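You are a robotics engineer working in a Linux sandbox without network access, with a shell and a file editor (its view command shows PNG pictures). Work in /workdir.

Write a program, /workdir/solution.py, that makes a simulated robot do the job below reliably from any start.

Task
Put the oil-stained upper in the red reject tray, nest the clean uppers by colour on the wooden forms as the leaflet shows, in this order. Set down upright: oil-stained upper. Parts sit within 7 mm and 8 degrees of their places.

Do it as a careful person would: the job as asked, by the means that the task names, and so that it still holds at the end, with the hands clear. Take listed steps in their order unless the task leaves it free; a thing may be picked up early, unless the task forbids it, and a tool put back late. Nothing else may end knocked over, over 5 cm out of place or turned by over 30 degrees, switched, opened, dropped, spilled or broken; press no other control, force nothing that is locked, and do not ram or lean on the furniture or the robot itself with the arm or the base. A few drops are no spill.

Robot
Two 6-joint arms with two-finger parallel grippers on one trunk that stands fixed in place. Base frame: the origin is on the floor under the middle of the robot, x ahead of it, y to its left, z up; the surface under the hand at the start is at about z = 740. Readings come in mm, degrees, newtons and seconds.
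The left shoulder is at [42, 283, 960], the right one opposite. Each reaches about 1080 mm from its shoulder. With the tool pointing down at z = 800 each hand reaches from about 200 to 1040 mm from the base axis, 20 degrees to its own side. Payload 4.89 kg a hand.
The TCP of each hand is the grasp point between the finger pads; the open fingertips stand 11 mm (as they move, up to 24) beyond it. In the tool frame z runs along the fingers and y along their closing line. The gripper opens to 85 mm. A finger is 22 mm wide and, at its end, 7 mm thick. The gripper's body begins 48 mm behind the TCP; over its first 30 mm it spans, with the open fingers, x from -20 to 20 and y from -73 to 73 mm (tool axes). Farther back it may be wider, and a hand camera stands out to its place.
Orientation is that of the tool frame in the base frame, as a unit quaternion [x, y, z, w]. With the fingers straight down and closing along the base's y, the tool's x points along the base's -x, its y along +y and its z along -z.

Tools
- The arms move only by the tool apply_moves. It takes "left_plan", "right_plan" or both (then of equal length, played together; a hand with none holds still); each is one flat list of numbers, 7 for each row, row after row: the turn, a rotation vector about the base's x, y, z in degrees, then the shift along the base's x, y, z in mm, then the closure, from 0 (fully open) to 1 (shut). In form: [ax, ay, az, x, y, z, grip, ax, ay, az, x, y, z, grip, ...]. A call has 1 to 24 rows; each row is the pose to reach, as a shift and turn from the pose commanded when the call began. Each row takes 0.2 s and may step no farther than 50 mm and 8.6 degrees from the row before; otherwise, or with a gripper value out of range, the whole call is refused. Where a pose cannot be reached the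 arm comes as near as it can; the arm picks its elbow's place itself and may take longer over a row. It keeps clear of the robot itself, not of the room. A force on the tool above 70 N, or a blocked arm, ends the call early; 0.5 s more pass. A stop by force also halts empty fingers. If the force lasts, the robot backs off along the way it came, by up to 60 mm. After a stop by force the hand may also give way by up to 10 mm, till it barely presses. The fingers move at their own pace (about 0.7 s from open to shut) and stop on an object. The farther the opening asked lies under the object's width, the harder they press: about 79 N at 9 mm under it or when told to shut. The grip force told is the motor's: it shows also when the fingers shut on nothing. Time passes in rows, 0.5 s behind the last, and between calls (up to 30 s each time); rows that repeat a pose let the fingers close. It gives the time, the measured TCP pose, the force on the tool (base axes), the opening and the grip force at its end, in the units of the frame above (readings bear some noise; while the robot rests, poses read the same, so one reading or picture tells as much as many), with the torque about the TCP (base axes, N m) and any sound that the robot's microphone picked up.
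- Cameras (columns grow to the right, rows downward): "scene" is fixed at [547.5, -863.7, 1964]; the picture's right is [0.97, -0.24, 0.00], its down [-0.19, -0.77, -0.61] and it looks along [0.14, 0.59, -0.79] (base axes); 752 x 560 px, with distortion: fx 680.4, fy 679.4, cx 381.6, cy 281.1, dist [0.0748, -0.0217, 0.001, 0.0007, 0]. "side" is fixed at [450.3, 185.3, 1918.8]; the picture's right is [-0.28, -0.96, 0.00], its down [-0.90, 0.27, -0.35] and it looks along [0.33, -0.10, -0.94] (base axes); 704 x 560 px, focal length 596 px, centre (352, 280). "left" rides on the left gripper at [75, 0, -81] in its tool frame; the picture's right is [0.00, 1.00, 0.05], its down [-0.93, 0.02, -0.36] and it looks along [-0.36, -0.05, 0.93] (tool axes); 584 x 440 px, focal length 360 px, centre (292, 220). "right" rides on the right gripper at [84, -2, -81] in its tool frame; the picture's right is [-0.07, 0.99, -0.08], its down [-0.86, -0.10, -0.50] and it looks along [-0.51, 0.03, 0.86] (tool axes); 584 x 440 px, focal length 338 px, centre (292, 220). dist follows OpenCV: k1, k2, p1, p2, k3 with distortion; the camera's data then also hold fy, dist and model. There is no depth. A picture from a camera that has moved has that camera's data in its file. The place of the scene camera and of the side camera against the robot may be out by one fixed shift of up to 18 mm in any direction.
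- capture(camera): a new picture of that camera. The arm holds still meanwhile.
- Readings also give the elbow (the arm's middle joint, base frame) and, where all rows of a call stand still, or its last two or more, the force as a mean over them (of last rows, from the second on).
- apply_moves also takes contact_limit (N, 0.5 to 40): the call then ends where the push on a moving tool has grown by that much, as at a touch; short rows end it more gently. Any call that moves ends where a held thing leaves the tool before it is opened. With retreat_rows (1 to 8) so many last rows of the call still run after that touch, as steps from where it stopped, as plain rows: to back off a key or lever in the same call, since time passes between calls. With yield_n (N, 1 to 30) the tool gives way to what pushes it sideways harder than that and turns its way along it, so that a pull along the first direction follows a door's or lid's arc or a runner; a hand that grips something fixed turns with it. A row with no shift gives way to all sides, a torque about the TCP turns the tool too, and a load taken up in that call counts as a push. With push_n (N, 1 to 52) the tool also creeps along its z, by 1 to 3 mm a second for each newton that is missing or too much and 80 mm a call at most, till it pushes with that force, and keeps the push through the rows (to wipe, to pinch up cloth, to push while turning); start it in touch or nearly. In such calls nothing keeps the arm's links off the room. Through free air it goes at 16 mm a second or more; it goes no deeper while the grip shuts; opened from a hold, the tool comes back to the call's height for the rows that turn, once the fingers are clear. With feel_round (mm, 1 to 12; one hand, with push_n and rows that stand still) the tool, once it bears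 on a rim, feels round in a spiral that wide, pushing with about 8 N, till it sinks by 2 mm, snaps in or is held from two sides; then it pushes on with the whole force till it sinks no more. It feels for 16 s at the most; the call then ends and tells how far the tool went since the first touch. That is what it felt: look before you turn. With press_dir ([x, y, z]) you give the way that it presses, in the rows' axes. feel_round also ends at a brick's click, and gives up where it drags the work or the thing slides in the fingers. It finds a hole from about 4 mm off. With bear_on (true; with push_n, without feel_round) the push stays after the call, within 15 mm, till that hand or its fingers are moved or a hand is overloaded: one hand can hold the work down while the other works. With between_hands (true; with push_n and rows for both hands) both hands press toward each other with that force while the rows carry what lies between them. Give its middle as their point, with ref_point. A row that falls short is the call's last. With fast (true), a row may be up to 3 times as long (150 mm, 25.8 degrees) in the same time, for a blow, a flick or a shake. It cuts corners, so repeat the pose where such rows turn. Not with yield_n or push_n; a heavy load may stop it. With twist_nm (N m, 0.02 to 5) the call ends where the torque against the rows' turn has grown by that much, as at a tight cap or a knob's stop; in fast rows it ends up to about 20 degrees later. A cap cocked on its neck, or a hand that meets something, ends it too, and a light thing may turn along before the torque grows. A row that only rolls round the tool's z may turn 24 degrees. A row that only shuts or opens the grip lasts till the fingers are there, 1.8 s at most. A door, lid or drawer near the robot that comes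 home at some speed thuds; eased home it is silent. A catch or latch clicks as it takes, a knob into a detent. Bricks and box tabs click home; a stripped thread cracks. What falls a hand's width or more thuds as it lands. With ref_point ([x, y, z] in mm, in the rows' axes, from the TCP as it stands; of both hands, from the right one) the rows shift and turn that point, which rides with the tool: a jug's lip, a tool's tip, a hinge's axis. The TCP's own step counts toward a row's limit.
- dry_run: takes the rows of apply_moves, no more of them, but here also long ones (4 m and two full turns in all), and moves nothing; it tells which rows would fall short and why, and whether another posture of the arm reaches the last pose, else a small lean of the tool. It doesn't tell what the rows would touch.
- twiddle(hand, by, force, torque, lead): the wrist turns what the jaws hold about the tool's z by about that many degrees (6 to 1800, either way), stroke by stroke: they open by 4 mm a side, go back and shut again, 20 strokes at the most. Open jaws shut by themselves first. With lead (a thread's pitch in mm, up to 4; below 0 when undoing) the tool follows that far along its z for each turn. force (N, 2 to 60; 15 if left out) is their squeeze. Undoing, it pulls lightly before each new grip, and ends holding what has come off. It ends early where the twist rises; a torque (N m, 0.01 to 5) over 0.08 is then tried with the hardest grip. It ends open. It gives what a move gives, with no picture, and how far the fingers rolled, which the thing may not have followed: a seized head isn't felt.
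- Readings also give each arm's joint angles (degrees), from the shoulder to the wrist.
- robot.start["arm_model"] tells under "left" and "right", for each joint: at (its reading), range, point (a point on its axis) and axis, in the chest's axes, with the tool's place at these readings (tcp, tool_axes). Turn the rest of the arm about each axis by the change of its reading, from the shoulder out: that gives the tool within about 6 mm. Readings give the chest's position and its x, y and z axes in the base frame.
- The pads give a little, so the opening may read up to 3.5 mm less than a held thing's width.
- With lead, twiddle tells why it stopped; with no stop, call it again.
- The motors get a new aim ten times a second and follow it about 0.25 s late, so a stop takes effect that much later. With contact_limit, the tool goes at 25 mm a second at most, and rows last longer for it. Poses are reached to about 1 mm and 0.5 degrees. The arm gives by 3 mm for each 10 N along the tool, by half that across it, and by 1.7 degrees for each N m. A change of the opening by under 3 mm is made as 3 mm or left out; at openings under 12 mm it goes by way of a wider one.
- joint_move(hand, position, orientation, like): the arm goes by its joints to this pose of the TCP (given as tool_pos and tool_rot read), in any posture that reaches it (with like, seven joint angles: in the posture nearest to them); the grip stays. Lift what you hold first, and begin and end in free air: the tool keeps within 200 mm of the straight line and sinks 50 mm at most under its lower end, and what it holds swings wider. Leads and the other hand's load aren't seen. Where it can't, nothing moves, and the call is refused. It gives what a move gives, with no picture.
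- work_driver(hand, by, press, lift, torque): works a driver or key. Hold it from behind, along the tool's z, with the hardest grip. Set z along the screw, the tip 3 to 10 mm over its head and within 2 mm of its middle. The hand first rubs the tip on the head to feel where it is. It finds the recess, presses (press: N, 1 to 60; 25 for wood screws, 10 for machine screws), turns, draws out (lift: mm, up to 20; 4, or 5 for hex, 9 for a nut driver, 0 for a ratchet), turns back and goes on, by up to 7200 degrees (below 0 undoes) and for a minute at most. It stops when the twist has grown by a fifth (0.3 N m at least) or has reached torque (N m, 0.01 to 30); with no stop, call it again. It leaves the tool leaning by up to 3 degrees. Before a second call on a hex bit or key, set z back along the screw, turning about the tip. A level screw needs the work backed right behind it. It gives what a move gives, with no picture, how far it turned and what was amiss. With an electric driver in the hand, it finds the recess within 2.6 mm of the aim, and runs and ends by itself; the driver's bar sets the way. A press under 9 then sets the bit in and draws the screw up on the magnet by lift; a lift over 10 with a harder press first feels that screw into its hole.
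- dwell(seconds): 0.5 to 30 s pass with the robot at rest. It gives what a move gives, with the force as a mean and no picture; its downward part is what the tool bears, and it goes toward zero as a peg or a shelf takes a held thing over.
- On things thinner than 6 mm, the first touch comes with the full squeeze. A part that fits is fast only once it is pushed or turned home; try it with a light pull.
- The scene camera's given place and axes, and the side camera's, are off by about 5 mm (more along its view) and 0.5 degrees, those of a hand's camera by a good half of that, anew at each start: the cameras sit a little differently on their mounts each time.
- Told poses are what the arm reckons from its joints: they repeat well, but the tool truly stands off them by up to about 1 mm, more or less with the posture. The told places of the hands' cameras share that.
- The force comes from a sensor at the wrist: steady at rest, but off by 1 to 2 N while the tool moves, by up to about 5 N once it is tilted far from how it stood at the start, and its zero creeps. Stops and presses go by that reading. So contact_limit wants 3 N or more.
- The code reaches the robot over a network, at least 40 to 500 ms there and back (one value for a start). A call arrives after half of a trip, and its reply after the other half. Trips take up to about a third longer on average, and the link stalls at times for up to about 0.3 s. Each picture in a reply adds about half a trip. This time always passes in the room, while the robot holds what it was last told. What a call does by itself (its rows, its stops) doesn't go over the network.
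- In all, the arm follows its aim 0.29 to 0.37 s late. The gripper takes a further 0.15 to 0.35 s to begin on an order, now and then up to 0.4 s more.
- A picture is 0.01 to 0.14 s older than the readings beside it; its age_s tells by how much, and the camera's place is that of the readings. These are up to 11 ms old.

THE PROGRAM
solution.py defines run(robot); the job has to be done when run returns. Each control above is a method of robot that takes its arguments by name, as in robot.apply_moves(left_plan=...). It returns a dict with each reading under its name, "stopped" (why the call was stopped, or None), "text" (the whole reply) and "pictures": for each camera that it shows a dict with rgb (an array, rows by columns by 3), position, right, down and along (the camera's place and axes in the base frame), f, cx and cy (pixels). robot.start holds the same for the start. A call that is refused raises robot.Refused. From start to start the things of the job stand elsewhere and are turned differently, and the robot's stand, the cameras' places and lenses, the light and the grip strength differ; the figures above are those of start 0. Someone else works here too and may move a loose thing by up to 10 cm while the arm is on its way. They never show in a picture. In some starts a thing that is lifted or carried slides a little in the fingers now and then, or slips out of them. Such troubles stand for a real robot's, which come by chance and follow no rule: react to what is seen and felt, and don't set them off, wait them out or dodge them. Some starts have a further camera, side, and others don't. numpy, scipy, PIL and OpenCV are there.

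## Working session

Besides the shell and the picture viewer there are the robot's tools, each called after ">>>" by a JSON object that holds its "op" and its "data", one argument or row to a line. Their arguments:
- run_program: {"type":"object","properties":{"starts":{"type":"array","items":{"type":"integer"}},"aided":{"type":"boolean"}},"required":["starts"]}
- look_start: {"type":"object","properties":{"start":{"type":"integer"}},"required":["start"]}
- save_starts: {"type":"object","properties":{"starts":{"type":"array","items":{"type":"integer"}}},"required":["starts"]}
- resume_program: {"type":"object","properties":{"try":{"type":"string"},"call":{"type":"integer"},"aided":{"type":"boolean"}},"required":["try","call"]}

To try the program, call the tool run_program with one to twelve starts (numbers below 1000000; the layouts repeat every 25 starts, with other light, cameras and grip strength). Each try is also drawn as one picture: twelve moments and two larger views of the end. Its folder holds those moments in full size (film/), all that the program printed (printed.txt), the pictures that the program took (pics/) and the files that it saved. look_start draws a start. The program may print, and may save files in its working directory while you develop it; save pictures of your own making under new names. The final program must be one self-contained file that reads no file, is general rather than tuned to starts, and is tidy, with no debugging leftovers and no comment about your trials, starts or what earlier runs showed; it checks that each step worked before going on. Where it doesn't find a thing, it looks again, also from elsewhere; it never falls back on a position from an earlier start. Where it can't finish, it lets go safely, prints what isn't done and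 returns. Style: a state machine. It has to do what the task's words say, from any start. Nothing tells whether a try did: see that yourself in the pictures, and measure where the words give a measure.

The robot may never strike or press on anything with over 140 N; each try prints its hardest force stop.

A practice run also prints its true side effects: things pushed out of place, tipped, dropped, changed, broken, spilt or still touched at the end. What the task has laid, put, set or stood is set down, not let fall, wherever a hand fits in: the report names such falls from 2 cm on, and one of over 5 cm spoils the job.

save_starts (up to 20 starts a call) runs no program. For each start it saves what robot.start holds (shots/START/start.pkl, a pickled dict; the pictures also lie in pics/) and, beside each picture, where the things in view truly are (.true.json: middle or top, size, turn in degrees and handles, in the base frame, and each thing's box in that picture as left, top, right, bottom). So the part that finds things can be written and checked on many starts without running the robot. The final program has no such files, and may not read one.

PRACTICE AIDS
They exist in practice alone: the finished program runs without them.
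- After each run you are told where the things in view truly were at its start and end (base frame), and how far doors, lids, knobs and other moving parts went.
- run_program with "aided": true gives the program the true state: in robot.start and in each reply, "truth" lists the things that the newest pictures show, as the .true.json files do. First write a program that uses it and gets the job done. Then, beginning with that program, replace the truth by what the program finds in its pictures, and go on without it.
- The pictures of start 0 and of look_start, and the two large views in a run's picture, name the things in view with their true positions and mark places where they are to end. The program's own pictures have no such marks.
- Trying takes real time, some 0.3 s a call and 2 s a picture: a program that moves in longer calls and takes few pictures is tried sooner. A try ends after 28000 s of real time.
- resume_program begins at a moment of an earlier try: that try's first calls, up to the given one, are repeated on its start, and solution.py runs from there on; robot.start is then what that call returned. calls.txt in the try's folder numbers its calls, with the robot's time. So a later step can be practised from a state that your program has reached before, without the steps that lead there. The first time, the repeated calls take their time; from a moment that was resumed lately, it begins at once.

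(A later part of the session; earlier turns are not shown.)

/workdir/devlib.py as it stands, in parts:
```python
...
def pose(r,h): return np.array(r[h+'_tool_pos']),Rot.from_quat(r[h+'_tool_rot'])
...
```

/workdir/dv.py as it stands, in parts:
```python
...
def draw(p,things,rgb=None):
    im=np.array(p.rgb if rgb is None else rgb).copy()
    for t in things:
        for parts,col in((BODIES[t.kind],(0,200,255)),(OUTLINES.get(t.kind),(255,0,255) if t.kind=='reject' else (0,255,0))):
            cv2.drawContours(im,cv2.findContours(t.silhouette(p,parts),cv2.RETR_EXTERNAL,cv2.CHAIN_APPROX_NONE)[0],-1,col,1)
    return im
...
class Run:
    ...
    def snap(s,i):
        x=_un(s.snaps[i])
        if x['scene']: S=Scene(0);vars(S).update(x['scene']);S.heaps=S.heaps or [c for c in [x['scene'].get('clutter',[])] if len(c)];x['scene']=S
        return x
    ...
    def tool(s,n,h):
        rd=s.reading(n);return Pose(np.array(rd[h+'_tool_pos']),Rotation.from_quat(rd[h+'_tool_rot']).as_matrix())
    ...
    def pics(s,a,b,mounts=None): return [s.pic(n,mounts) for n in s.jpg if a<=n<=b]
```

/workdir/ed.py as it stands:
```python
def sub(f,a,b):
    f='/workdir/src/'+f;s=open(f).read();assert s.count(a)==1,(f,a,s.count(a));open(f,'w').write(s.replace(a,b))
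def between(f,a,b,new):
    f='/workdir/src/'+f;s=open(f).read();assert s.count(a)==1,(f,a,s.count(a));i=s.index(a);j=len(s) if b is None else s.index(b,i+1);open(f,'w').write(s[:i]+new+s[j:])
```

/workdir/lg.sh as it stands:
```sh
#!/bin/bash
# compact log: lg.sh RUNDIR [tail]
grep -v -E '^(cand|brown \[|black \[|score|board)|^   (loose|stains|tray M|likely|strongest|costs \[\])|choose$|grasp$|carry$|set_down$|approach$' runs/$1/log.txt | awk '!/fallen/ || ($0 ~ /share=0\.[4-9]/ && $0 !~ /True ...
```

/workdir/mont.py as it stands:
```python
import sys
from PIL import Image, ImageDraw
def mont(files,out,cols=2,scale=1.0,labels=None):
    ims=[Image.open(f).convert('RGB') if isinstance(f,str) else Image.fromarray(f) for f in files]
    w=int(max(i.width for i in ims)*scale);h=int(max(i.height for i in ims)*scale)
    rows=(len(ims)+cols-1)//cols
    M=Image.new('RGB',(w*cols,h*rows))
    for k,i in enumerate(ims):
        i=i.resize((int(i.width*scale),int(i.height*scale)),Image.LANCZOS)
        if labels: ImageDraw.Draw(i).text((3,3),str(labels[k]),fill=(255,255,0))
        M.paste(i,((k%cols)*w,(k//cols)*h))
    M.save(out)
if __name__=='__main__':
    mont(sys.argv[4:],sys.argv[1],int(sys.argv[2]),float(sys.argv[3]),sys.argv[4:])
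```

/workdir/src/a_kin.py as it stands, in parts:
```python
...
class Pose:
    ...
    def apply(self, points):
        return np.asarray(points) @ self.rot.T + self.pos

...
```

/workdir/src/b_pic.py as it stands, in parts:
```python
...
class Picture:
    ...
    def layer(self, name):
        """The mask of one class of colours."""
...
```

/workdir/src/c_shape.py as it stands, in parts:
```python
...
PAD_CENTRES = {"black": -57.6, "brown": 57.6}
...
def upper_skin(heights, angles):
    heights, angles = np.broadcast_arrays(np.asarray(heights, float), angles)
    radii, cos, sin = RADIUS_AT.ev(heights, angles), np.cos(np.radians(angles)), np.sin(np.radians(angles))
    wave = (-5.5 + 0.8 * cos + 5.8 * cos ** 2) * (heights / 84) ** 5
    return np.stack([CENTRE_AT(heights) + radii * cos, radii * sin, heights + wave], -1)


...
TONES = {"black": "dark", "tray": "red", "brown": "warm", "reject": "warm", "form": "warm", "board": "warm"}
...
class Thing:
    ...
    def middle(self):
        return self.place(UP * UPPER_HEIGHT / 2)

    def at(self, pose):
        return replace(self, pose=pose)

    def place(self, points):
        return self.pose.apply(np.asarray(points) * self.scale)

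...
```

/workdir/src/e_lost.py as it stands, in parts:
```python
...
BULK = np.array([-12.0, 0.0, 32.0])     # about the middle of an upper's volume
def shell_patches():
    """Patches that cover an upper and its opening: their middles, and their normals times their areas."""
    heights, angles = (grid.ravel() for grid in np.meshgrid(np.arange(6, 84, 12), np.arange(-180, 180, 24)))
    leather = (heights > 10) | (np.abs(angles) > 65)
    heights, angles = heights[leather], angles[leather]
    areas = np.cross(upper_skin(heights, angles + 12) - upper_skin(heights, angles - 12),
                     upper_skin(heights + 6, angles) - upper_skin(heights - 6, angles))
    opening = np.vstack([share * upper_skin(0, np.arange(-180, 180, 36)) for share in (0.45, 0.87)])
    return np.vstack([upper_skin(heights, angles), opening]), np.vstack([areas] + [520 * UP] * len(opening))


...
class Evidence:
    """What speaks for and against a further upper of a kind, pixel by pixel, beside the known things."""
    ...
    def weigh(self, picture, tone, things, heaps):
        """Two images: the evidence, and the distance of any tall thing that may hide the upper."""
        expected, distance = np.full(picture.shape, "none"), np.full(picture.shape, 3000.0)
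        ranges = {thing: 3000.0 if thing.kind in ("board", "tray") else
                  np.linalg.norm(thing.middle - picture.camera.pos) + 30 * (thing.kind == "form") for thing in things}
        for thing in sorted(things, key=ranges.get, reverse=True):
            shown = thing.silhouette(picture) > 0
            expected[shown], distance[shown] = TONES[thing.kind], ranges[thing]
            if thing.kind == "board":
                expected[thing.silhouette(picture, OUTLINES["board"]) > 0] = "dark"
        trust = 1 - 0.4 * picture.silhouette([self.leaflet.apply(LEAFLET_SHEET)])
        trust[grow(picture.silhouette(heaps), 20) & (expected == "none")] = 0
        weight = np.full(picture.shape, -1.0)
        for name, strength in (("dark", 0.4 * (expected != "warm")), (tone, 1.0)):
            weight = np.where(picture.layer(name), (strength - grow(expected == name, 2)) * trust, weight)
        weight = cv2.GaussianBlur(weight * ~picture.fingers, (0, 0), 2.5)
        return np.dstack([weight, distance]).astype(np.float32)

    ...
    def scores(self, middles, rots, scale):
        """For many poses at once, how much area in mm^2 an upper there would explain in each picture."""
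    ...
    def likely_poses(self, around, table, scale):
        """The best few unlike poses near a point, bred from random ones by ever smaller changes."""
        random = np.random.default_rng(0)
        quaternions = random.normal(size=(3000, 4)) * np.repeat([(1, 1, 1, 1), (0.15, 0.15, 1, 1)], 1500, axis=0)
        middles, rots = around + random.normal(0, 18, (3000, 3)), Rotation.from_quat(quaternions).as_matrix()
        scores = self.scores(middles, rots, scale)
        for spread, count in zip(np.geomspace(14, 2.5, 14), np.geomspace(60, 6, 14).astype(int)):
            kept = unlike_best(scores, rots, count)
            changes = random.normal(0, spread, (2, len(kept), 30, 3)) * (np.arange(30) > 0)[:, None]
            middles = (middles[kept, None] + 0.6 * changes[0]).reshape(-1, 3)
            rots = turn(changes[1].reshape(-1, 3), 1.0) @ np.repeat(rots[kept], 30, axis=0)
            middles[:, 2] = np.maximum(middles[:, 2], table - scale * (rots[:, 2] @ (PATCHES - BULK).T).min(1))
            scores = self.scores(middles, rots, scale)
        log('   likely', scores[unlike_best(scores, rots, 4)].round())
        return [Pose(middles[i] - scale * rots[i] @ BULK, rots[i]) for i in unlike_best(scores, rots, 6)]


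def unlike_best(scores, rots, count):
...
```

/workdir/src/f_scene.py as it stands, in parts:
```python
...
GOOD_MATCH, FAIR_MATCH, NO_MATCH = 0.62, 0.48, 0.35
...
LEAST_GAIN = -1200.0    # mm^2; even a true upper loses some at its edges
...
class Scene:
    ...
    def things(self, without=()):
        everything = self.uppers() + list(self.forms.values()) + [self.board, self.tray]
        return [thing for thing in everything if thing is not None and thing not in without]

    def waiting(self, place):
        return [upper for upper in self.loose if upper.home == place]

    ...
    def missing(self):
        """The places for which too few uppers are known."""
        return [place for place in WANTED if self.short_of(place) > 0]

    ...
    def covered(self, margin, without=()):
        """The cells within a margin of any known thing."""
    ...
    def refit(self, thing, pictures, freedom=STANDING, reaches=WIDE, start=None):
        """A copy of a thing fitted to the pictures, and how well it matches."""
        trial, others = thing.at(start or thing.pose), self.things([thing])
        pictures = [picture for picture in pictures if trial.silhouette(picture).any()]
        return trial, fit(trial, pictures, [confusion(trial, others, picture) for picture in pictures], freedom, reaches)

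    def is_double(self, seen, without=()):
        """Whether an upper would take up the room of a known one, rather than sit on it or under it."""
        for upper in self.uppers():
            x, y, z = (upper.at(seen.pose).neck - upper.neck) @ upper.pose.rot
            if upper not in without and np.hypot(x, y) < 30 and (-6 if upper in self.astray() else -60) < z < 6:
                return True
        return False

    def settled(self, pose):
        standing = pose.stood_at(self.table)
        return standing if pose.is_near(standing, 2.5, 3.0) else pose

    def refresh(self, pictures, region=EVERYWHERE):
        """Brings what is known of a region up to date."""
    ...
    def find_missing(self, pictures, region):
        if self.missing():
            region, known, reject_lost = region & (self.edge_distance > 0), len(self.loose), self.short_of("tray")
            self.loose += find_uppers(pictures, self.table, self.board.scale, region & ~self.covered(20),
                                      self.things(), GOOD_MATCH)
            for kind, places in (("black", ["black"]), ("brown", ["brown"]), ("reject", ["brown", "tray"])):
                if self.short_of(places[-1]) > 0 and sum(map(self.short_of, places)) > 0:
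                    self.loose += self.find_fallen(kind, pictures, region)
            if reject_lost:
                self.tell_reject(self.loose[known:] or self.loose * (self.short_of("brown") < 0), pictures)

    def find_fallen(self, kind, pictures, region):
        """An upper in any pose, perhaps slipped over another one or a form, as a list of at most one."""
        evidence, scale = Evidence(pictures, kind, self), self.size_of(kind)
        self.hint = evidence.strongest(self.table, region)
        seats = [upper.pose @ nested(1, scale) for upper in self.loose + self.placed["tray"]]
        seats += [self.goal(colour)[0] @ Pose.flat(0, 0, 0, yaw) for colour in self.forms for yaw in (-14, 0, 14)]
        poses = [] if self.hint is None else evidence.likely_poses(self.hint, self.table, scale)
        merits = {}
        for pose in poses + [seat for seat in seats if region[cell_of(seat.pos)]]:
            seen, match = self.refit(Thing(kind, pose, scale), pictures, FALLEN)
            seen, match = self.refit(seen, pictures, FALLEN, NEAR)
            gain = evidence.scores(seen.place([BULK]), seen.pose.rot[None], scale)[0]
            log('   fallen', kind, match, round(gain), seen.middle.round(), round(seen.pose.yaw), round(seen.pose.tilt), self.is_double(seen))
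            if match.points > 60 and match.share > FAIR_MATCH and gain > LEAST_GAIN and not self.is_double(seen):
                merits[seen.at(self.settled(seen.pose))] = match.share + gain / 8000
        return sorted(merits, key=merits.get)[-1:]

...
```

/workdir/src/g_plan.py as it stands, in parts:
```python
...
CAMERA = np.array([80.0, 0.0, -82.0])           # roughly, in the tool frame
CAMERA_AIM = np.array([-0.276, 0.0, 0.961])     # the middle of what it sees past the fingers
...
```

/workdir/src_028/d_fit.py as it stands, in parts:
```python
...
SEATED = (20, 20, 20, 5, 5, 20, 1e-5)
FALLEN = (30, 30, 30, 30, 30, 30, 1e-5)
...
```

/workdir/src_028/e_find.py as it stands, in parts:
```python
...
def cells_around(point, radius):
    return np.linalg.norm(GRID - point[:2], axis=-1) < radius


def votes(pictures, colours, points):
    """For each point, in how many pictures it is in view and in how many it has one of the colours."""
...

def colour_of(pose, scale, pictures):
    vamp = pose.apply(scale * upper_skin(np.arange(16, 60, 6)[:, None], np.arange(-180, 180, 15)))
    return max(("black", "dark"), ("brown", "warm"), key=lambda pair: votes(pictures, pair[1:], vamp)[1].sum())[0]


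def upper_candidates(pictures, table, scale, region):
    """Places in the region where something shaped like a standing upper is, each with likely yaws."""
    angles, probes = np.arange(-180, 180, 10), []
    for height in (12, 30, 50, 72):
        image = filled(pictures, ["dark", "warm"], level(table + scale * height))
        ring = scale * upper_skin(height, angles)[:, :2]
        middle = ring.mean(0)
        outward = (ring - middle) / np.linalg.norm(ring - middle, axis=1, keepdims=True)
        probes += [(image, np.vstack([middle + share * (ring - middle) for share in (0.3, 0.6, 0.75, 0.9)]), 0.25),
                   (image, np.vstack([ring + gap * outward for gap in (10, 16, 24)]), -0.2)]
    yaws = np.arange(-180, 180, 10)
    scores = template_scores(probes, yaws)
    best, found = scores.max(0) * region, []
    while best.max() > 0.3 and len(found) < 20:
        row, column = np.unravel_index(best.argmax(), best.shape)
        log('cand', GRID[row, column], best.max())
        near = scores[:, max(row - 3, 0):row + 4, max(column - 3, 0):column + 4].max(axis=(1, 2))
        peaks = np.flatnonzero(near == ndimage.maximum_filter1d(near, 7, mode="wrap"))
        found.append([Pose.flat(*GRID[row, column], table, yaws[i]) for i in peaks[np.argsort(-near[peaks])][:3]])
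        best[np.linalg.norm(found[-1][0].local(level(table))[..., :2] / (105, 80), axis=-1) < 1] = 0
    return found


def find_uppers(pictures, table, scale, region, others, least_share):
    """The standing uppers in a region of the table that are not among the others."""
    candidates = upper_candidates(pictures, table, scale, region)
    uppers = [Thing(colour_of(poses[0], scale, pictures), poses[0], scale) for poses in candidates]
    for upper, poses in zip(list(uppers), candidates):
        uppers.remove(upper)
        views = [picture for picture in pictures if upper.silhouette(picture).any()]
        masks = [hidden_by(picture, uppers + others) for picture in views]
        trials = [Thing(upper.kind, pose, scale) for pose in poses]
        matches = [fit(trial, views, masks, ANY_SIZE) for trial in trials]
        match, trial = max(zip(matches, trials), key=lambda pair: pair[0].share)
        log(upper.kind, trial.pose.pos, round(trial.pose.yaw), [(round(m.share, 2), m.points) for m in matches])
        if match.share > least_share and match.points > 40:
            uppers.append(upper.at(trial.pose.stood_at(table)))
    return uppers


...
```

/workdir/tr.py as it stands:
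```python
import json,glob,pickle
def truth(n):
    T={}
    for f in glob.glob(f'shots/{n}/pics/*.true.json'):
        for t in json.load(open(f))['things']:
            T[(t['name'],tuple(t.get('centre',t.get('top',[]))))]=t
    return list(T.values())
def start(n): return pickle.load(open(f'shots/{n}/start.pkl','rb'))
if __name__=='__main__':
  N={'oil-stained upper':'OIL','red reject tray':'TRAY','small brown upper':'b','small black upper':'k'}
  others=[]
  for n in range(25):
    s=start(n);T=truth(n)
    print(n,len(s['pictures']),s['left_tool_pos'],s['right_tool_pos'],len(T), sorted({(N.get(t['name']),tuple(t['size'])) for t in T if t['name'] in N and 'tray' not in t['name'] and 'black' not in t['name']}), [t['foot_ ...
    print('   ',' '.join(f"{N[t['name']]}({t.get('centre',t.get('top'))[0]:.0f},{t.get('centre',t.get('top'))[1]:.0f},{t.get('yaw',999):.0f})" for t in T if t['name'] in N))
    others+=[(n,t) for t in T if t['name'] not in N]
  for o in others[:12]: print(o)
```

```bash
cd /workdir && for s in 337 338 340; do echo == $s; ./lg.sh 026_start$s 400 | grep -E "INJECT|SETBACK|fallen|plan|search_" | cut -c1-150 | head -44; done
```

```text
== 337
 plan tray [569. 273. 746.] -167 0 right 180 (15, 0, '') -> tray [ 784. -518. 750.] 178 0
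 plan black [ 864. -175. 746.] 175 0 right 165 (0, 0, '') -> black [818. -56. 757.] 13 0
 INJECT over brown 125
 SETBACK An upper slipped out of the fingers [ 730. -385. 919.]
 120.8 #55 search_nearby
 plan black [795. 350. 746.] 21 0 left 180 (-15, 0, '') -> black [818. -56. 757.] 13 0
 plan brown [816. 188. 746.] 21 0 left 180 (0, 0, '') -> brown [793. 56. 757.] 13 0
 INJECT over form 125
 SETBACK An upper slipped out of the fingers [830. -61. 919.]
 221.6 #94 search_nearby
 fallen brown 0.95/180 6292 [816. -56. 816.] 12 3 False
 fallen brown 0.94/184 6297 [816. -57. 816.] 12 3 False
 fallen brown 0.77/232 6276 [816. -56. 817.] 12 3 False
 fallen brown 0.87/210 6275 [816. -56. 816.] 13 3 False
 fallen brown 0.95/178 6298 [816. -57. 816.] 12 3 False
 fallen brown 0.95/181 6292 [816. -57. 816.] 12 3 False
 fallen brown 0.97/179 6278 [816. -56. 816.] 13 3 False
 plan brown [813. -57. 768.] 13 3 left 180 (-15, 0, '') -> None [702. 252. 746.] 45 0
 278.2 #117 search_nearby
 plan brown [702. 252. 746.] 45 0 left 180 (0, 0, '') -> brown [793. 56. 757.] 13 0
 plan black [608. 468. 746.] 110 0 left 180 (-15, 0, '') -> black [815. -57. 768.] 13 2
 INJECT over form 125
 SETBACK An upper slipped out of the fingers [768. 81. 919.]
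 345.5 #148 search_nearby
 fallen black 0.98/386 6883 [764. 83. 828.] 79 23 False
 fallen black 0.98/384 6883 [764. 83. 828.] 79 23 False
 fallen black 0.98/384 6883 [764. 83. 828.] 79 23 False
 fallen black 0.54/357 4750 [777. 45. 748.] 83 150 False
 plan black [768. 65. 784.] 79 23 left 180 (0, 0, '') -> None [702. 252. 746.] 45 0
 396.9 #171 search_nearby
 plan black [702. 252. 746.] 45 0 left 180 (-15, 0, '') -> black [815. -57. 768.] 13 2
 plan brown [580. 125. 746.] -143 0 left 180 (0, 0, '') -> brown [790. 55. 768.] 13 2
 SETBACK An upper slipped out of the fingers [588. 127. 836.]
 469.9 #206 search_nearby
 plan brown [590. 133. 746.] -142 0 left 180 (0, 0, '') -> brown [790. 55. 768.] 13 2
 plan black [ 686. -361. 746.] 154 0 right 165 (0, 0, '') -> black [812. -57. 780.] 13 5
 INJECT over black 150
 SETBACK An upper slipped out of the fingers [ 799. -104. 944.]
 553.1 #240 search_nearby
 fallen black 0.91/459 7072 [ 770. -227. 775.] -142 107 False
 fallen black 0.91/459 7072 [ 770. -227. 775.] -142 107 False
 fallen black 0.91/459 7072 [ 770. -227. 775.] -142 107 False
 fallen black 0.42/413 5667 [ 757. -195. 804.] -155 28 False
 fallen black 0.91/459 7072 [ 770. -227. 775.] -142 107 False
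== 338
 plan tray [ 932. -412. 748.] -180 0 right 180 (15, 0, '') -> tray [ 715. -567. 752.] 7 0
 INJECT over form 90
 SETBACK An upper slipped out of the fingers [ 690. -185. 887.]
 73.3 #39 search_nearby
 fallen reject 0.46/109 2521 [ 664. -501. 903.] 160 36 False
 fallen reject 0.45/112 2379 [ 675. -496. 859.] 31 94 False
 fallen reject 0.42/121 -1106 [ 779. -151. 807.] 35 4 False
 fallen reject 0.42/144 -384 [784. -46. 795.] -42 6 False
 85.1 #47 search_everywhere
 SETBACK An upper is nowhere to be seen [ 666. -696. 876.]
 132.2 #77 search_nearby
 154.4 #85 search_everywhere
 SETBACK An upper is nowhere to be seen [ 714. -696. 768.]
 186.3 #107 search_nearby
 206.4 #115 search_everywhere
 SETBACK An upper is nowhere to be seen [ 714. -696. 768.]
 240.7 #137 search_nearby
 260.9 #145 search_everywhere
 SETBACK An upper is nowhere to be seen [ 666. -696. 876.]
 307.4 #175 search_nearby
 330.5 #183 search_everywhere
 SETBACK An upper is nowhere to be seen [ 666. -696. 876.]
 379.0 #213 search_nearby
 402.9 #221 search_everywhere
 fallen reject 0.42/100 -592 [ 781. -153. 816.] 33 6 False
 SETBACK An upper is nowhere to be seen [ 714. -696. 768.]
 437.3 #243 search_nearby
 459.6 #251 search_everywhere
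 fallen reject 0.93/90 -621 [605. -0. 807.] -98 4 False
 fallen reject 0.41/68 -461 [ 784. -151. 825.] 34 10 False
 493.1 #273 search_nearby
 no plan
 SETBACK No hand can get at the next upper [604. 1. 801.]
 plan black [603. 4. 748.] -110 0 left 180 (0, 0, '') -> None [462. 60. 748.] 0 0
 554.4 #297 search_nearby
 fallen reject 0.75/174 -131 [ 751. -188. 832.] 169 34 False
 fallen reject 0.41/153 37 [ 807. -209. 798.] -28 43 False
 fallen reject 0.44/86 -75 [ 793. -204. 770.] -78 128 False
 fallen reject 0.5/136 68 [ 807. -202. 806.] -13 39 False
 fallen reject 0.40/54 -1549 [ 785. -153. 793.] 15 16 False
 plan tray [ 743. -162. 792.] 169 33 right -150 (-15, 0, '') -> None [510. -84. 748.] 90 0
 604.0 #321 search_nearby
 plan tray [505. -83. 748.] 100 0 right 180 (0, 0, '') -> tray [ 714. -563. 752.] 6 0
 SETBACK The upper sits off its place None
== 340
 plan tray [883. -45. 747.] -6 0 right 180 (-15, 0, '') -> tray [ 639. -679. 751.] 159 0
 INJECT over form 90
 SETBACK An upper slipped out of the fingers [ 841. -229. 885.]
 90.2 #41 search_nearby
 fallen reject 0.81/270 4038 [ 924. -236. 803.] 61 12 False
 fallen reject 0.83/272 4027 [ 924. -236. 803.] 62 12 False
 fallen reject 0.81/272 4026 [ 924. -236. 803.] 62 12 False
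 fallen reject 0.82/268 4038 [ 924. -236. 803.] 62 12 False
 fallen reject 0.82/270 4033 [ 924. -236. 803.] 62 12 False
 plan tray [ 915. -234. 755.] 61 12 right 165 (-15, 0, '') -> None [462. -84. 747.] 135 0
 139.6 #64 search_nearby
 plan tray [463. -85. 747.] 137 0 right 180 (0, 0, '') -> tray [ 639. -679. 751.] 159 0
 plan black [ 790. -389. 747.] 172 0 right 165 (0, 0, '') -> black [ 800. -269. 758.] -13 0
 INJECT over brown 125
 SETBACK An upper slipped out of the fingers [ 844. -473. 922.]
 200.8 #96 search_nearby
 fallen black 0.80/444 6473 [ 860. -405. 768.] 177 119 False
 fallen black 0.80/445 6473 [ 860. -405. 768.] 177 119 False
 fallen black 0.80/444 6473 [ 860. -405. 768.] 177 119 False
 fallen black 0.81/443 6471 [ 860. -406. 768.] 177 119 False
 plan black [ 849. -448. 792.] 177 119 right 13 (-180, 78, 'pinch') -> None [ 414. -560. 792.] -168 119
 252.8 #120 search_nearby
 plan black [ 408. -555. 791.] -171 119 left -75 (60, 14, '') -> None [ 414. -276. 747.] 45 0
 SETBACK The upper could not be brought to its place [ 414. -276. 747.]
 312.9 #148 search_nearby
 333.7 #158 search_nearby
 plan black [ 410. -556. 792.] -172 118 left -75 (60, 14, '') -> None [ 414. -276. 747.] 45 0
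 SETBACK The upper could not be brought to its place [ 414. -276. 747.]
 395.7 #186 search_nearby
 417.3 #196 search_nearby
 plan black [ 412. -557. 792.] -174 117 left 105 (-80, 14, '') -> None [ 414. -180. 747.] -90 0
 478.9 #223 search_nearby
 plan black [ 529. -409. 747.] 148 0 right 165 (0, 0, '') -> black [ 800. -269. 758.] -13 0
 plan brown [ 582. -238. 747.] -81 0 right 180 (0, 0, '') -> brown [ 827. -154. 758.] -13 0
 INJECT over black 150
 SETBACK An upper slipped out of the fingers [ 729. -244. 947.]
 559.3 #257 search_nearby
 fallen brown 0.87/349 3905 [ 624. -125. 768.] 125 118 False
 fallen brown 0.87/348 3904 [ 624. -125. 768.] 125 118 False
 fallen brown 0.86/347 3905 [ 624. -125. 768.] 125 118 False
 fallen brown 0.87/351 3906 [ 624. -125. 768.] 125 118 False
 plan black [ 798. -271. 758.] -19 1 right 180 (0, 0, '') -> None [ 702. -420. 747.] 45 0
 620.0 #282 search_nearby
 plan brown [657. -94. 792.] 124 119 right -105 (-80, 14, '') -> None [ 510. -324. 747.] 45 0
```

```bash
cd /workdir && cat > rs.py <<'E'
"""replays search_nearby calls of a run: rs.py RUNDIR [call numbers]"""
import dv,sys,time
from dv import *
R=Run('runs/'+sys.argv[1]);want=[int(a) for a in sys.argv[2:]]
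I=[i for i,s in enumerate(R.snaps) if s['state']=='search_nearby']
for a,b in zip(I[::2],I[1::2]):
    x,y=R.snap(a),R.snap(b)
    if want and x['n'] not in want: continue
    S=x['scene'];P=R.pics(x['n'],y['n']);dv.VERB=bool(want)
    if not P: continue
    # the spot: where the views meet
    A=np.zeros((3,3));B=np.zeros(3)
    for p in P:
        d=p.tool.rot@CAMERA_AIM;M=np.eye(3)-np.outer(d,d);A+=M;B+=M@p.tool.apply(CAMERA)
    A[2,2]+=1;B[2]+=S.table+55;spot=np.linalg.solve(A,B)
    k=list(S.loose);t=time.time();S.refresh(P,cells_around(spot,240))
    new=[u for u in S.loose if u not in k]
    print(x['n'],spot.round(),round(time.time()-t),[(u.kind,u.middle.round(),round(u.pose.yaw),round(u.pose.tilt)) for u in new],S.missing(),'was',y['scene'].missing(),S.hint if S.missing() else '')
    if want:
        print([(t['name'],t['centre'],t['yaw'],t['tilt']) for t in P[0].truth or [] if t['tilt']>5])
        mont([draw(p,new) for p in P],'sc/m.png',2)
E
python rs.py 026_start338 39 | cut -c1-160
```

```text
      tray Match(share=0.8766233766233766, points=154) [-0.3  4.2 -0. ] [ 0.  -0.  -1.6]
      loose brown [ 620. -220.  748.] Match(share=0.96875, points=416)
      loose black [603.   4. 748.] Match(share=0.9901960784313726, points=204)
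      loose brown [ 796. -292.  748.] Match(share=0.829971181556196, points=347)
   cand [ 612. -360.] 0.43880385
   cand [ 918. -252.] 0.31854308
   brown [ 600.85 -363.44  748.22] 166 [(0.02, 132), (0.0, 87), (0.0, 154)]
   black [ 918.36 -263.91  749.18] -157 [(0.19, 272)]
      strongest [ 786.   -204.    828.22] 0.02274407696404248
      likely [594. 556. 515. 472.]
      fallen reject Match(share=0.3252032520325203, points=123) 334 [ 812. -183.  807.] 28 44 False
      fallen reject Match(share=0.3575757575757576, points=165) 215 [ 749. -209.  815.] -141 126 False
      fallen reject Match(share=0.38345864661654133, points=133) 171 [ 751. -202.  810.] -159 130 False
      fallen reject Match(share=0.28415300546448086, points=183) 256 [ 791. -165.  827.] 75 40 False
      fallen reject Match(share=0.4968553459119497, points=159) -21 [ 794. -168.  800.] -14 98 False
      fallen reject Match(share=0.30952380952380953, points=168) 300 [ 767. -169.  816.] 173 99 False
      fallen reject Match(share=0.921161825726141, points=241) -719 [ 620. -216.  797.] 84 1 True
      fallen reject Match(share=0.5944055944055944, points=143) -2482 [602.   1. 797.] -105 3 True
      fallen reject Match(share=0.8558558558558559, points=222) -337 [ 797. -290.  799.] 6 1 True
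      fallen reject Match(share=0.17105263157894737, points=152) -1140 [ 772. -174.  807.] -28 2 False
      fallen reject Match(share=0.09923664122137404, points=131) -1086 [ 781. -166.  805.] -9 6 False
      fallen reject Match(share=0.3805970149253731, points=134) -1164 [ 778. -150.  807.] 35 3 False
      fallen reject Match(share=0.3950617283950617, points=162) -397 [783. -47. 794.] -42 6 False
      fallen reject Match(share=0.174496644295302, points=149) -324 [784. -51. 806.] -10 12 False
      fallen reject Match(share=0.08333333333333333, points=108) -248 [790. -42. 801.] 6 12 False
      stains [0.]
39 [ 690. -184.  803.] 4 [('reject', array([ 794., -168.,  800.]), -14, 98)] [] was ['tray'] Traceback (most recent call last):
  File "/workdir/rs.py", line 20, in <module>
    print([(t['name'],t['centre'],t['yaw'],t['tilt']) for t in P[0].truth or [] if t['tilt']>5])
                                                                                   ~^^^^^^^^
KeyError: 'tilt'
```

View /workdir/sc/m.png

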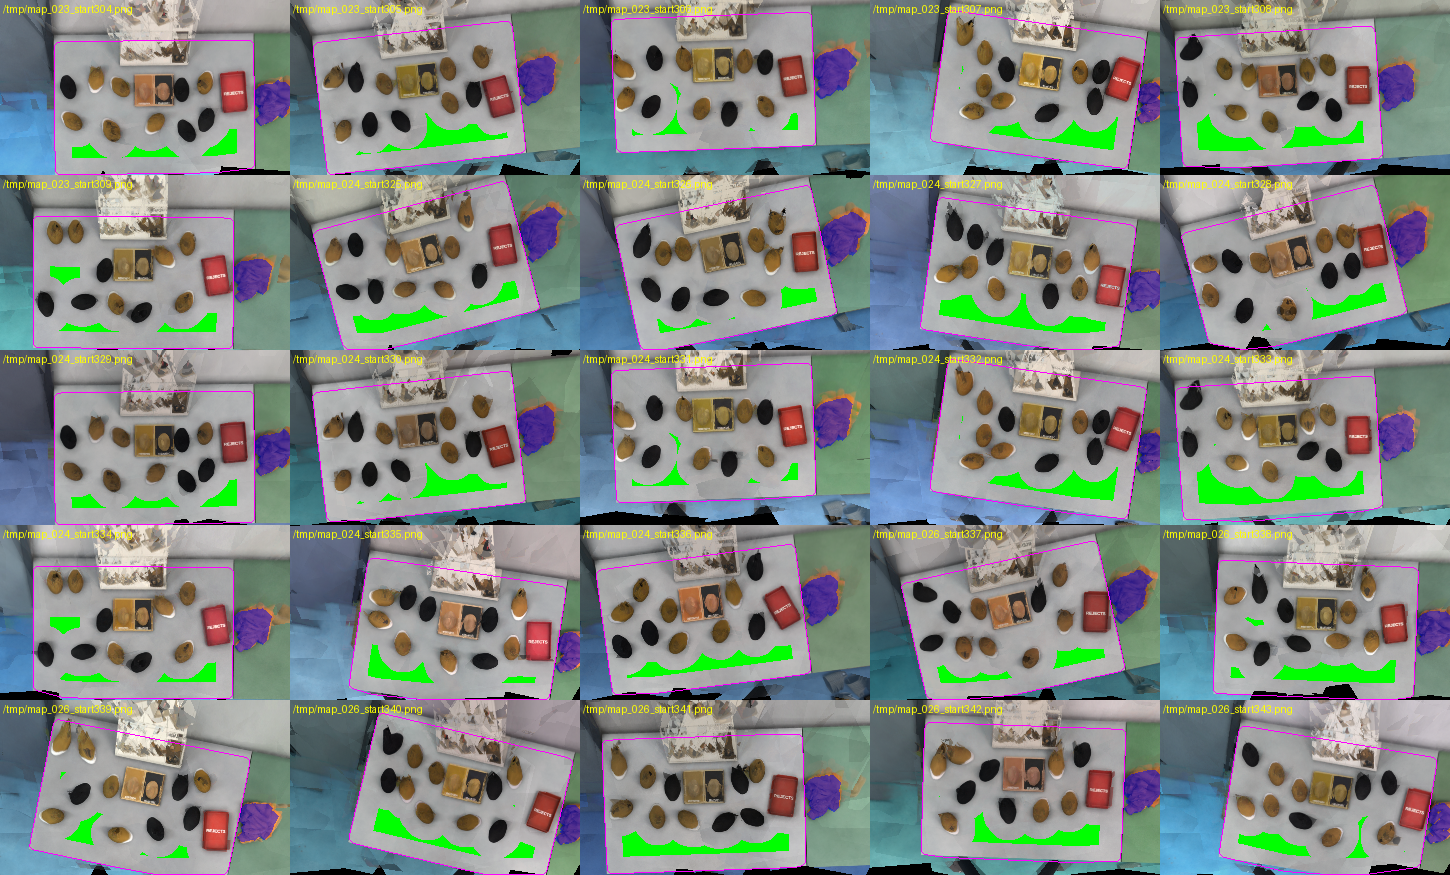

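```bash
cd /workdir && sed -i "s/if t\['tilt'\]>5/if t.get('tilt',0)>5/" rs.py && python rs.py 026_start338 39 | tail -2 | cut -c1-260
```

```text
39 [ 690. -184.  803.] 4 [('reject', array([ 794., -168.,  800.]), -14, 98)] [] was ['tray'] 
[('oil-stained upper', [750.0, -187.0, 833.0], 168.0, 32)]
```

View /workdir/sc/m.png

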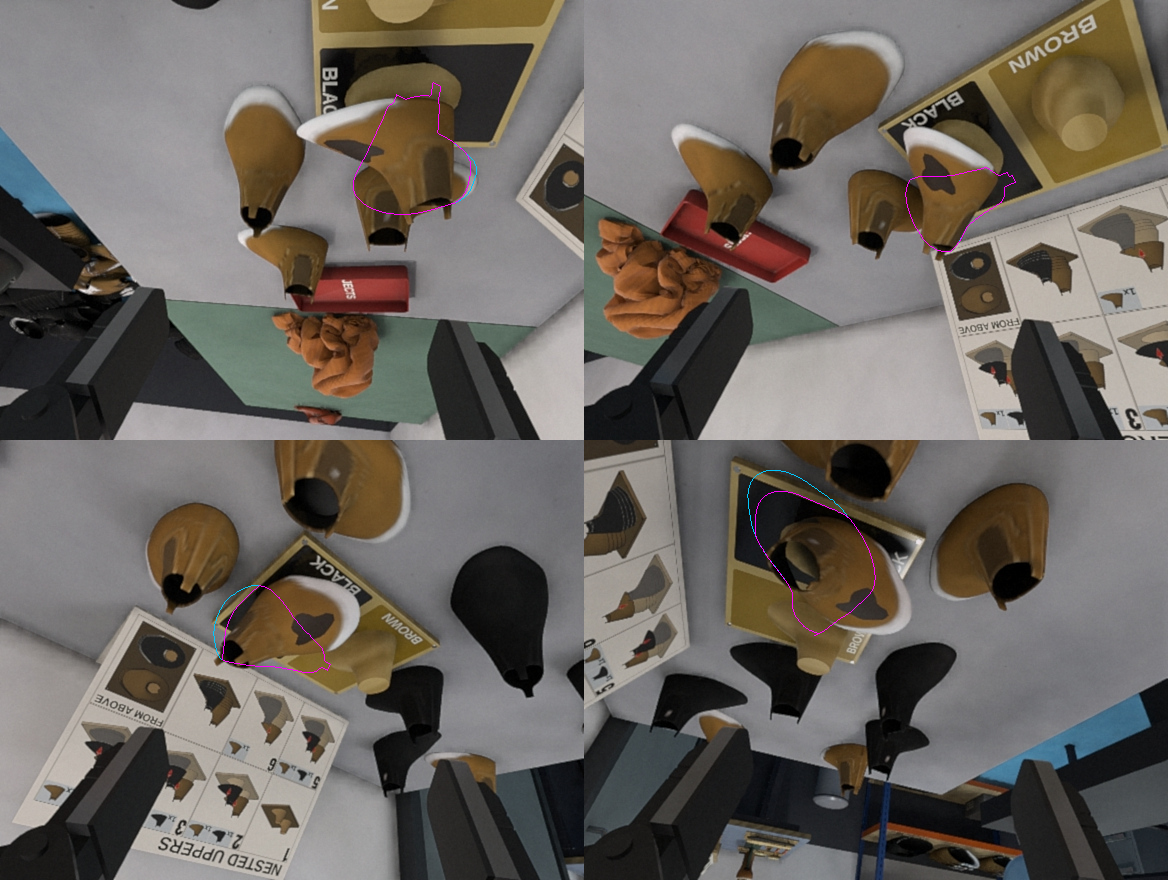

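```bash
cd /workdir && cat > w.py <<'E'
import dv,sys,time
from dv import *
R=Run('runs/026_start338')
I=[i for i,s in enumerate(R.snaps) if s['state']=='search_nearby']
x,y=R.snap(I[0]),R.snap(I[1]);S=x['scene'];P=R.pics(x['n'],y['n'])
T=[R.snap(i) for i in I if R.snaps[i]['n']>297][0]['scene'].waiting('tray')[0]
T,m=S.refit(T,P,FALLEN);print(m,T.middle,T.pose.yaw,T.pose.tilt)
E=Evidence(P,'reject',S);print(E.scores(T.place([BULK]),T.pose.rot[None],T.scale))
ims=[]
for p,im in E.views:
    g=np.repeat((127+127*im[...,:1]).astype(np.uint8),3,2);ims.append(draw(p,[T],g))
mont(ims,'sc/m.png',2,0.8)
E
python w.py
```

```text
Match(share=0.8185840707964602, points=226) [ 749.84 -187.68  833.04] 170.00071333380612 34.44988914574931
[-254.11]
```

View /workdir/sc/m.png

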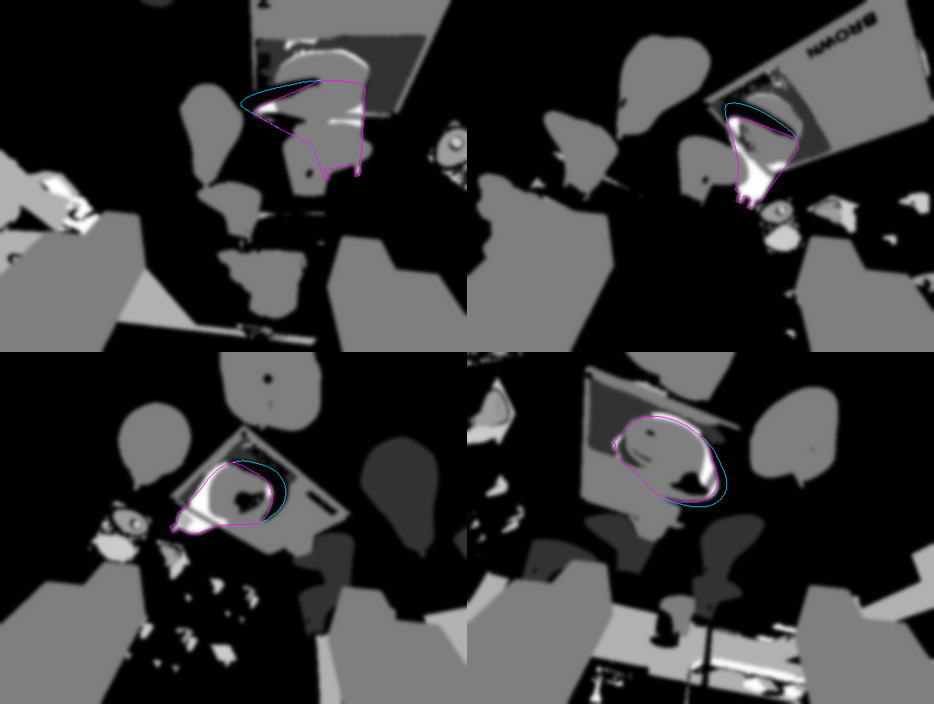

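```bash
cd /workdir && sed -i "s/if os.path.exists(d+'\/rec.pkl')\]/if os.path.exists(d+'\/rec.pkl') and d[5:8] not in ('027','028')]/" bench.py && time python bench.py 2>&1 | cut -c1-230
```

```text
multiprocessing.pool.RemoteTraceback: 
"""
Traceback (most recent call last):
  File "/workdir/bench.py", line 8, in one
    R=Run(d);out=[];last=None
  File "/workdir/dv.py", line 66, in __init__
    r=pickle.load(open(s.d+'/rec.pkl','rb'));s.calls=r['calls'];s.jpg=r['jpg'];s.snaps=r['snaps'];s.casts=casts(s.d,s.calls[0][2])
                                                                                                          ~~~~~^^^^^^^^^^^^^^^^^^^
  File "/workdir/dv.py", line 60, in casts
    data=dict(r['pictures'][h]);data['rgb']=np.array(Image.open(f'{d}/pics/000_{h}.png').convert('RGB'))
              ~~~~~~~~~~~~~^^^
KeyError: 'left'
"""

The above exception was the direct cause of the following exception:

Traceback (most recent call last):
  File "/workdir/bench.py", line 33, in <module>
    with Pool(2) as p: O=sum(p.map(one,D,1),[])
                             ~~~~~^^^^^^^^^
KeyError: 'left'
real	2m7.637s
user	4m7.929s
sys	0m1.875s
```

```bash
cd /workdir && sed -i "s/^    R=Run(d);out=\[\];last=None/    try: R=Run(d)\n    except KeyError: return []\n    out=[];last=None/" bench.py && time python bench.py 2>&1 | cut -c1-230
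```

```text
WRONG 025_start336 313 1 [('brown', array([709., 178., 791.]), 85, 0)] [('small brown', [702.0, 177.0, 798.0], 86.0, 8)]
WRONG 026_start338 39 4 [('reject', array([ 794., -168.,  800.]), -14, 98)] [('oil-stained', [750.0, -187.0, 833.0], 168.0, 32)]
MISSED 026_start340 41 1 [] [('oil-stained', [923.0, -236.0, 804.0], 62.0, 12)]
MISSED 026_start340 389 1 [] [('small brown', [245.0, -280.0, 36.0], -61.0, 109)]
Counter({'ok': 101, 'none': 3, 'WRONG': 2, 'MISSED': 2}) max s 5
real	2m19.203s
user	4m31.136s
sys	0m1.956s
```

```bash
cd /workdir && cat > w.py <<'E'
from ed import *
sub('e_lost.py','share * upper_skin(0, np.arange(-180, 180, 36)) for share in (0.45, 0.87)]','share * upper_skin(0, np.arange(-180, 180, 36)) - (5, 0, 0) for share in (0.42, 0.82)]')
sub('e_lost.py','''        weight = np.full(picture.shape, -1.0)
''','''        weight = np.where((picture.colour.max(-1) < 0.55) & ~picture.layer("warm"), -0.2, -1.0)
''')
sub('e_lost.py','''        weight = cv2.GaussianBlur(weight * ~picture.fingers, (0, 0), 2.5)
''','''        weight = cv2.GaussianBlur(ndimage.maximum_filter(weight, 3) * ~picture.fingers, (0, 0), 2.5)
''')
sub('e_lost.py','np.geomspace(60, 6, 14)','np.geomspace(70, 16, 14)')
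sub('e_lost.py','for i in unlike_best(scores, rots, 6)]','for i in unlike_best(scores, rots, 16)]')
between('f_scene.py','''            self.loose += find_uppers(pictures, self.table, self.board.scale''','''            for kind, places in''','''            for upper in find_uppers(pictures, self.table, self.board.scale, region & ~self.covered(20),
                                     self.things(), GOOD_MATCH):
                self.loose.append(upper.at(self.settled(self.refit(upper, pictures, SEATED)[0].pose)))
''')
sub('f_scene.py','''            if match.points > 60 and match.share > FAIR_MATCH and gain > LEAST_GAIN and not self.is_double(seen):
''','''            if (match.points > 60 and match.share > FAIR_MATCH and gain > LEAST_GAIN and not self.is_double(seen)
                    and tone_share(seen, pictures) > 0.25):
''')
between('e_find.py','def colour_of','def upper_candidates','''def tone_share(upper, pictures):
    """How much of an upper shows the tone of its kind."""
    vamp = upper.place(upper_skin(np.arange(16, 60, 6)[:, None], np.arange(-180, 180, 15)))
    views, hits = votes(pictures, [TONES[upper.kind]], vamp)
    return hits.sum() / max(views.sum(), 1)


''')
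sub('e_find.py','''    uppers = [Thing(colour_of(poses[0], scale, pictures), poses[0], scale) for poses in candidates]
''','''    uppers = [max((Thing(kind, poses[0], scale) for kind in PAD_CENTRES), key=lambda upper: tone_share(upper, pictures))
              for poses in candidates]
''')
E
python w.py; time python bench.py 2>&1 | cut -c1-230
```

```text
MISSED 023_start306 392 5 [] [('small brown', [976.0, 113.0, 857.0], 26.0, 42)]
MISSED 026_start340 389 1 [] [('small brown', [245.0, -280.0, 36.0], -61.0, 109)]
Counter({'ok': 103, 'none': 3, 'MISSED': 2}) max s 8
real	3m27.723s
user	6m44.090s
sys	0m2.431s
```

```bash
cd /workdir && python rs.py 023_start306 392 | cut -c1-160 | grep -v loose
```

```text
      tray Match(share=0.7301587301587301, points=63) [ 0.5  1.4 -0. ] [ 0.   0.  -0.6]
   cand [1110.  -84.] 0.41609275
   cand [ 870. -108.] 0.39533067
   cand [1134.    6.] 0.3694557
   brown [1137.12  -95.43  744.01] 87 [(0.31, 260), (0.09, 288)]
   black [ 870.   -108.    742.63] 140 [(0.0, 60), (0.0, 35)]
   brown [1136.05    9.38  738.75] -8 [(0.2, 327), (0.08, 366)]
      strongest [942.    96.   870.63] 0.28578173562228715
      likely [3745. 3672. 3659. 3612.]
      fallen brown Match(share=0.28205128205128205, points=312) 3277 [966.  88. 844.] 10 139 False
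      fallen brown Match(share=0.3697478991596639, points=238) 3447 [969.  91. 829.] -29 132 False
      fallen brown Match(share=0.3235294117647059, points=306) 3244 [969.  97. 831.] 22 147 False
      fallen brown Match(share=0.3568627450980392, points=255) 3438 [962.  85. 837.] -49 131 False
      fallen brown Match(share=0.24271844660194175, points=309) 2996 [940.  74. 842.] -112 140 False
      fallen brown Match(share=0.22413793103448276, points=290) 2544 [984.  95. 829.] -35 141 False
      fallen brown Match(share=0.26119402985074625, points=268) 2718 [973.  83. 830.] -29 156 False
      fallen brown Match(share=0.2334384858044164, points=317) 3224 [937.  86. 821.] -140 153 False
      fallen brown Match(share=0.21604938271604937, points=324) 3275 [939.  87. 819.] -142 154 False
      fallen brown Match(share=0.29874213836477986, points=318) 3162 [964.  88. 844.] 6 135 False
      fallen brown Match(share=0.33, points=300) 3307 [938. 134. 861.] 38 95 False
      fallen brown Match(share=0.2546816479400749, points=267) 3077 [971.  85. 846.] -2 125 False
      fallen brown Match(share=0.3412698412698413, points=252) 3290 [971.  99. 831.] 23 147 False
      fallen brown Match(share=0.39361702127659576, points=282) 3001 [941. 136. 864.] 127 92 False
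      fallen brown Match(share=0.25, points=404) 2459 [922.  96. 827.] -167 147 False
      fallen brown Match(share=0.1903114186851211, points=289) 3008 [972.  73. 842.] -60 137 False
      fallen brown Match(share=0.3803680981595092, points=163) -2846 [924. -24. 846.] -13 3 True
      fallen brown Match(share=0.2751322751322751, points=189) -2897 [924. -23. 845.] 1 3 True
      fallen brown Match(share=0.31446540880503143, points=159) -2824 [924. -26. 848.] 22 6 True
      fallen brown Match(share=0.25170068027210885, points=294) 534 [927. 102. 851.] 5 4 False
      fallen brown Match(share=0.22569444444444445, points=288) 383 [927. 102. 848.] 4 4 False
      fallen brown Match(share=0.3070539419087137, points=241) 127 [926. 105. 841.] 4 8 False
392 [969. 109. 790.] 6 [] ['brown'] was ['brown'] [942.    96.   870.63]
[('small brown upper', [976.0, 113.0, 857.0], 26.0, 42)]
```

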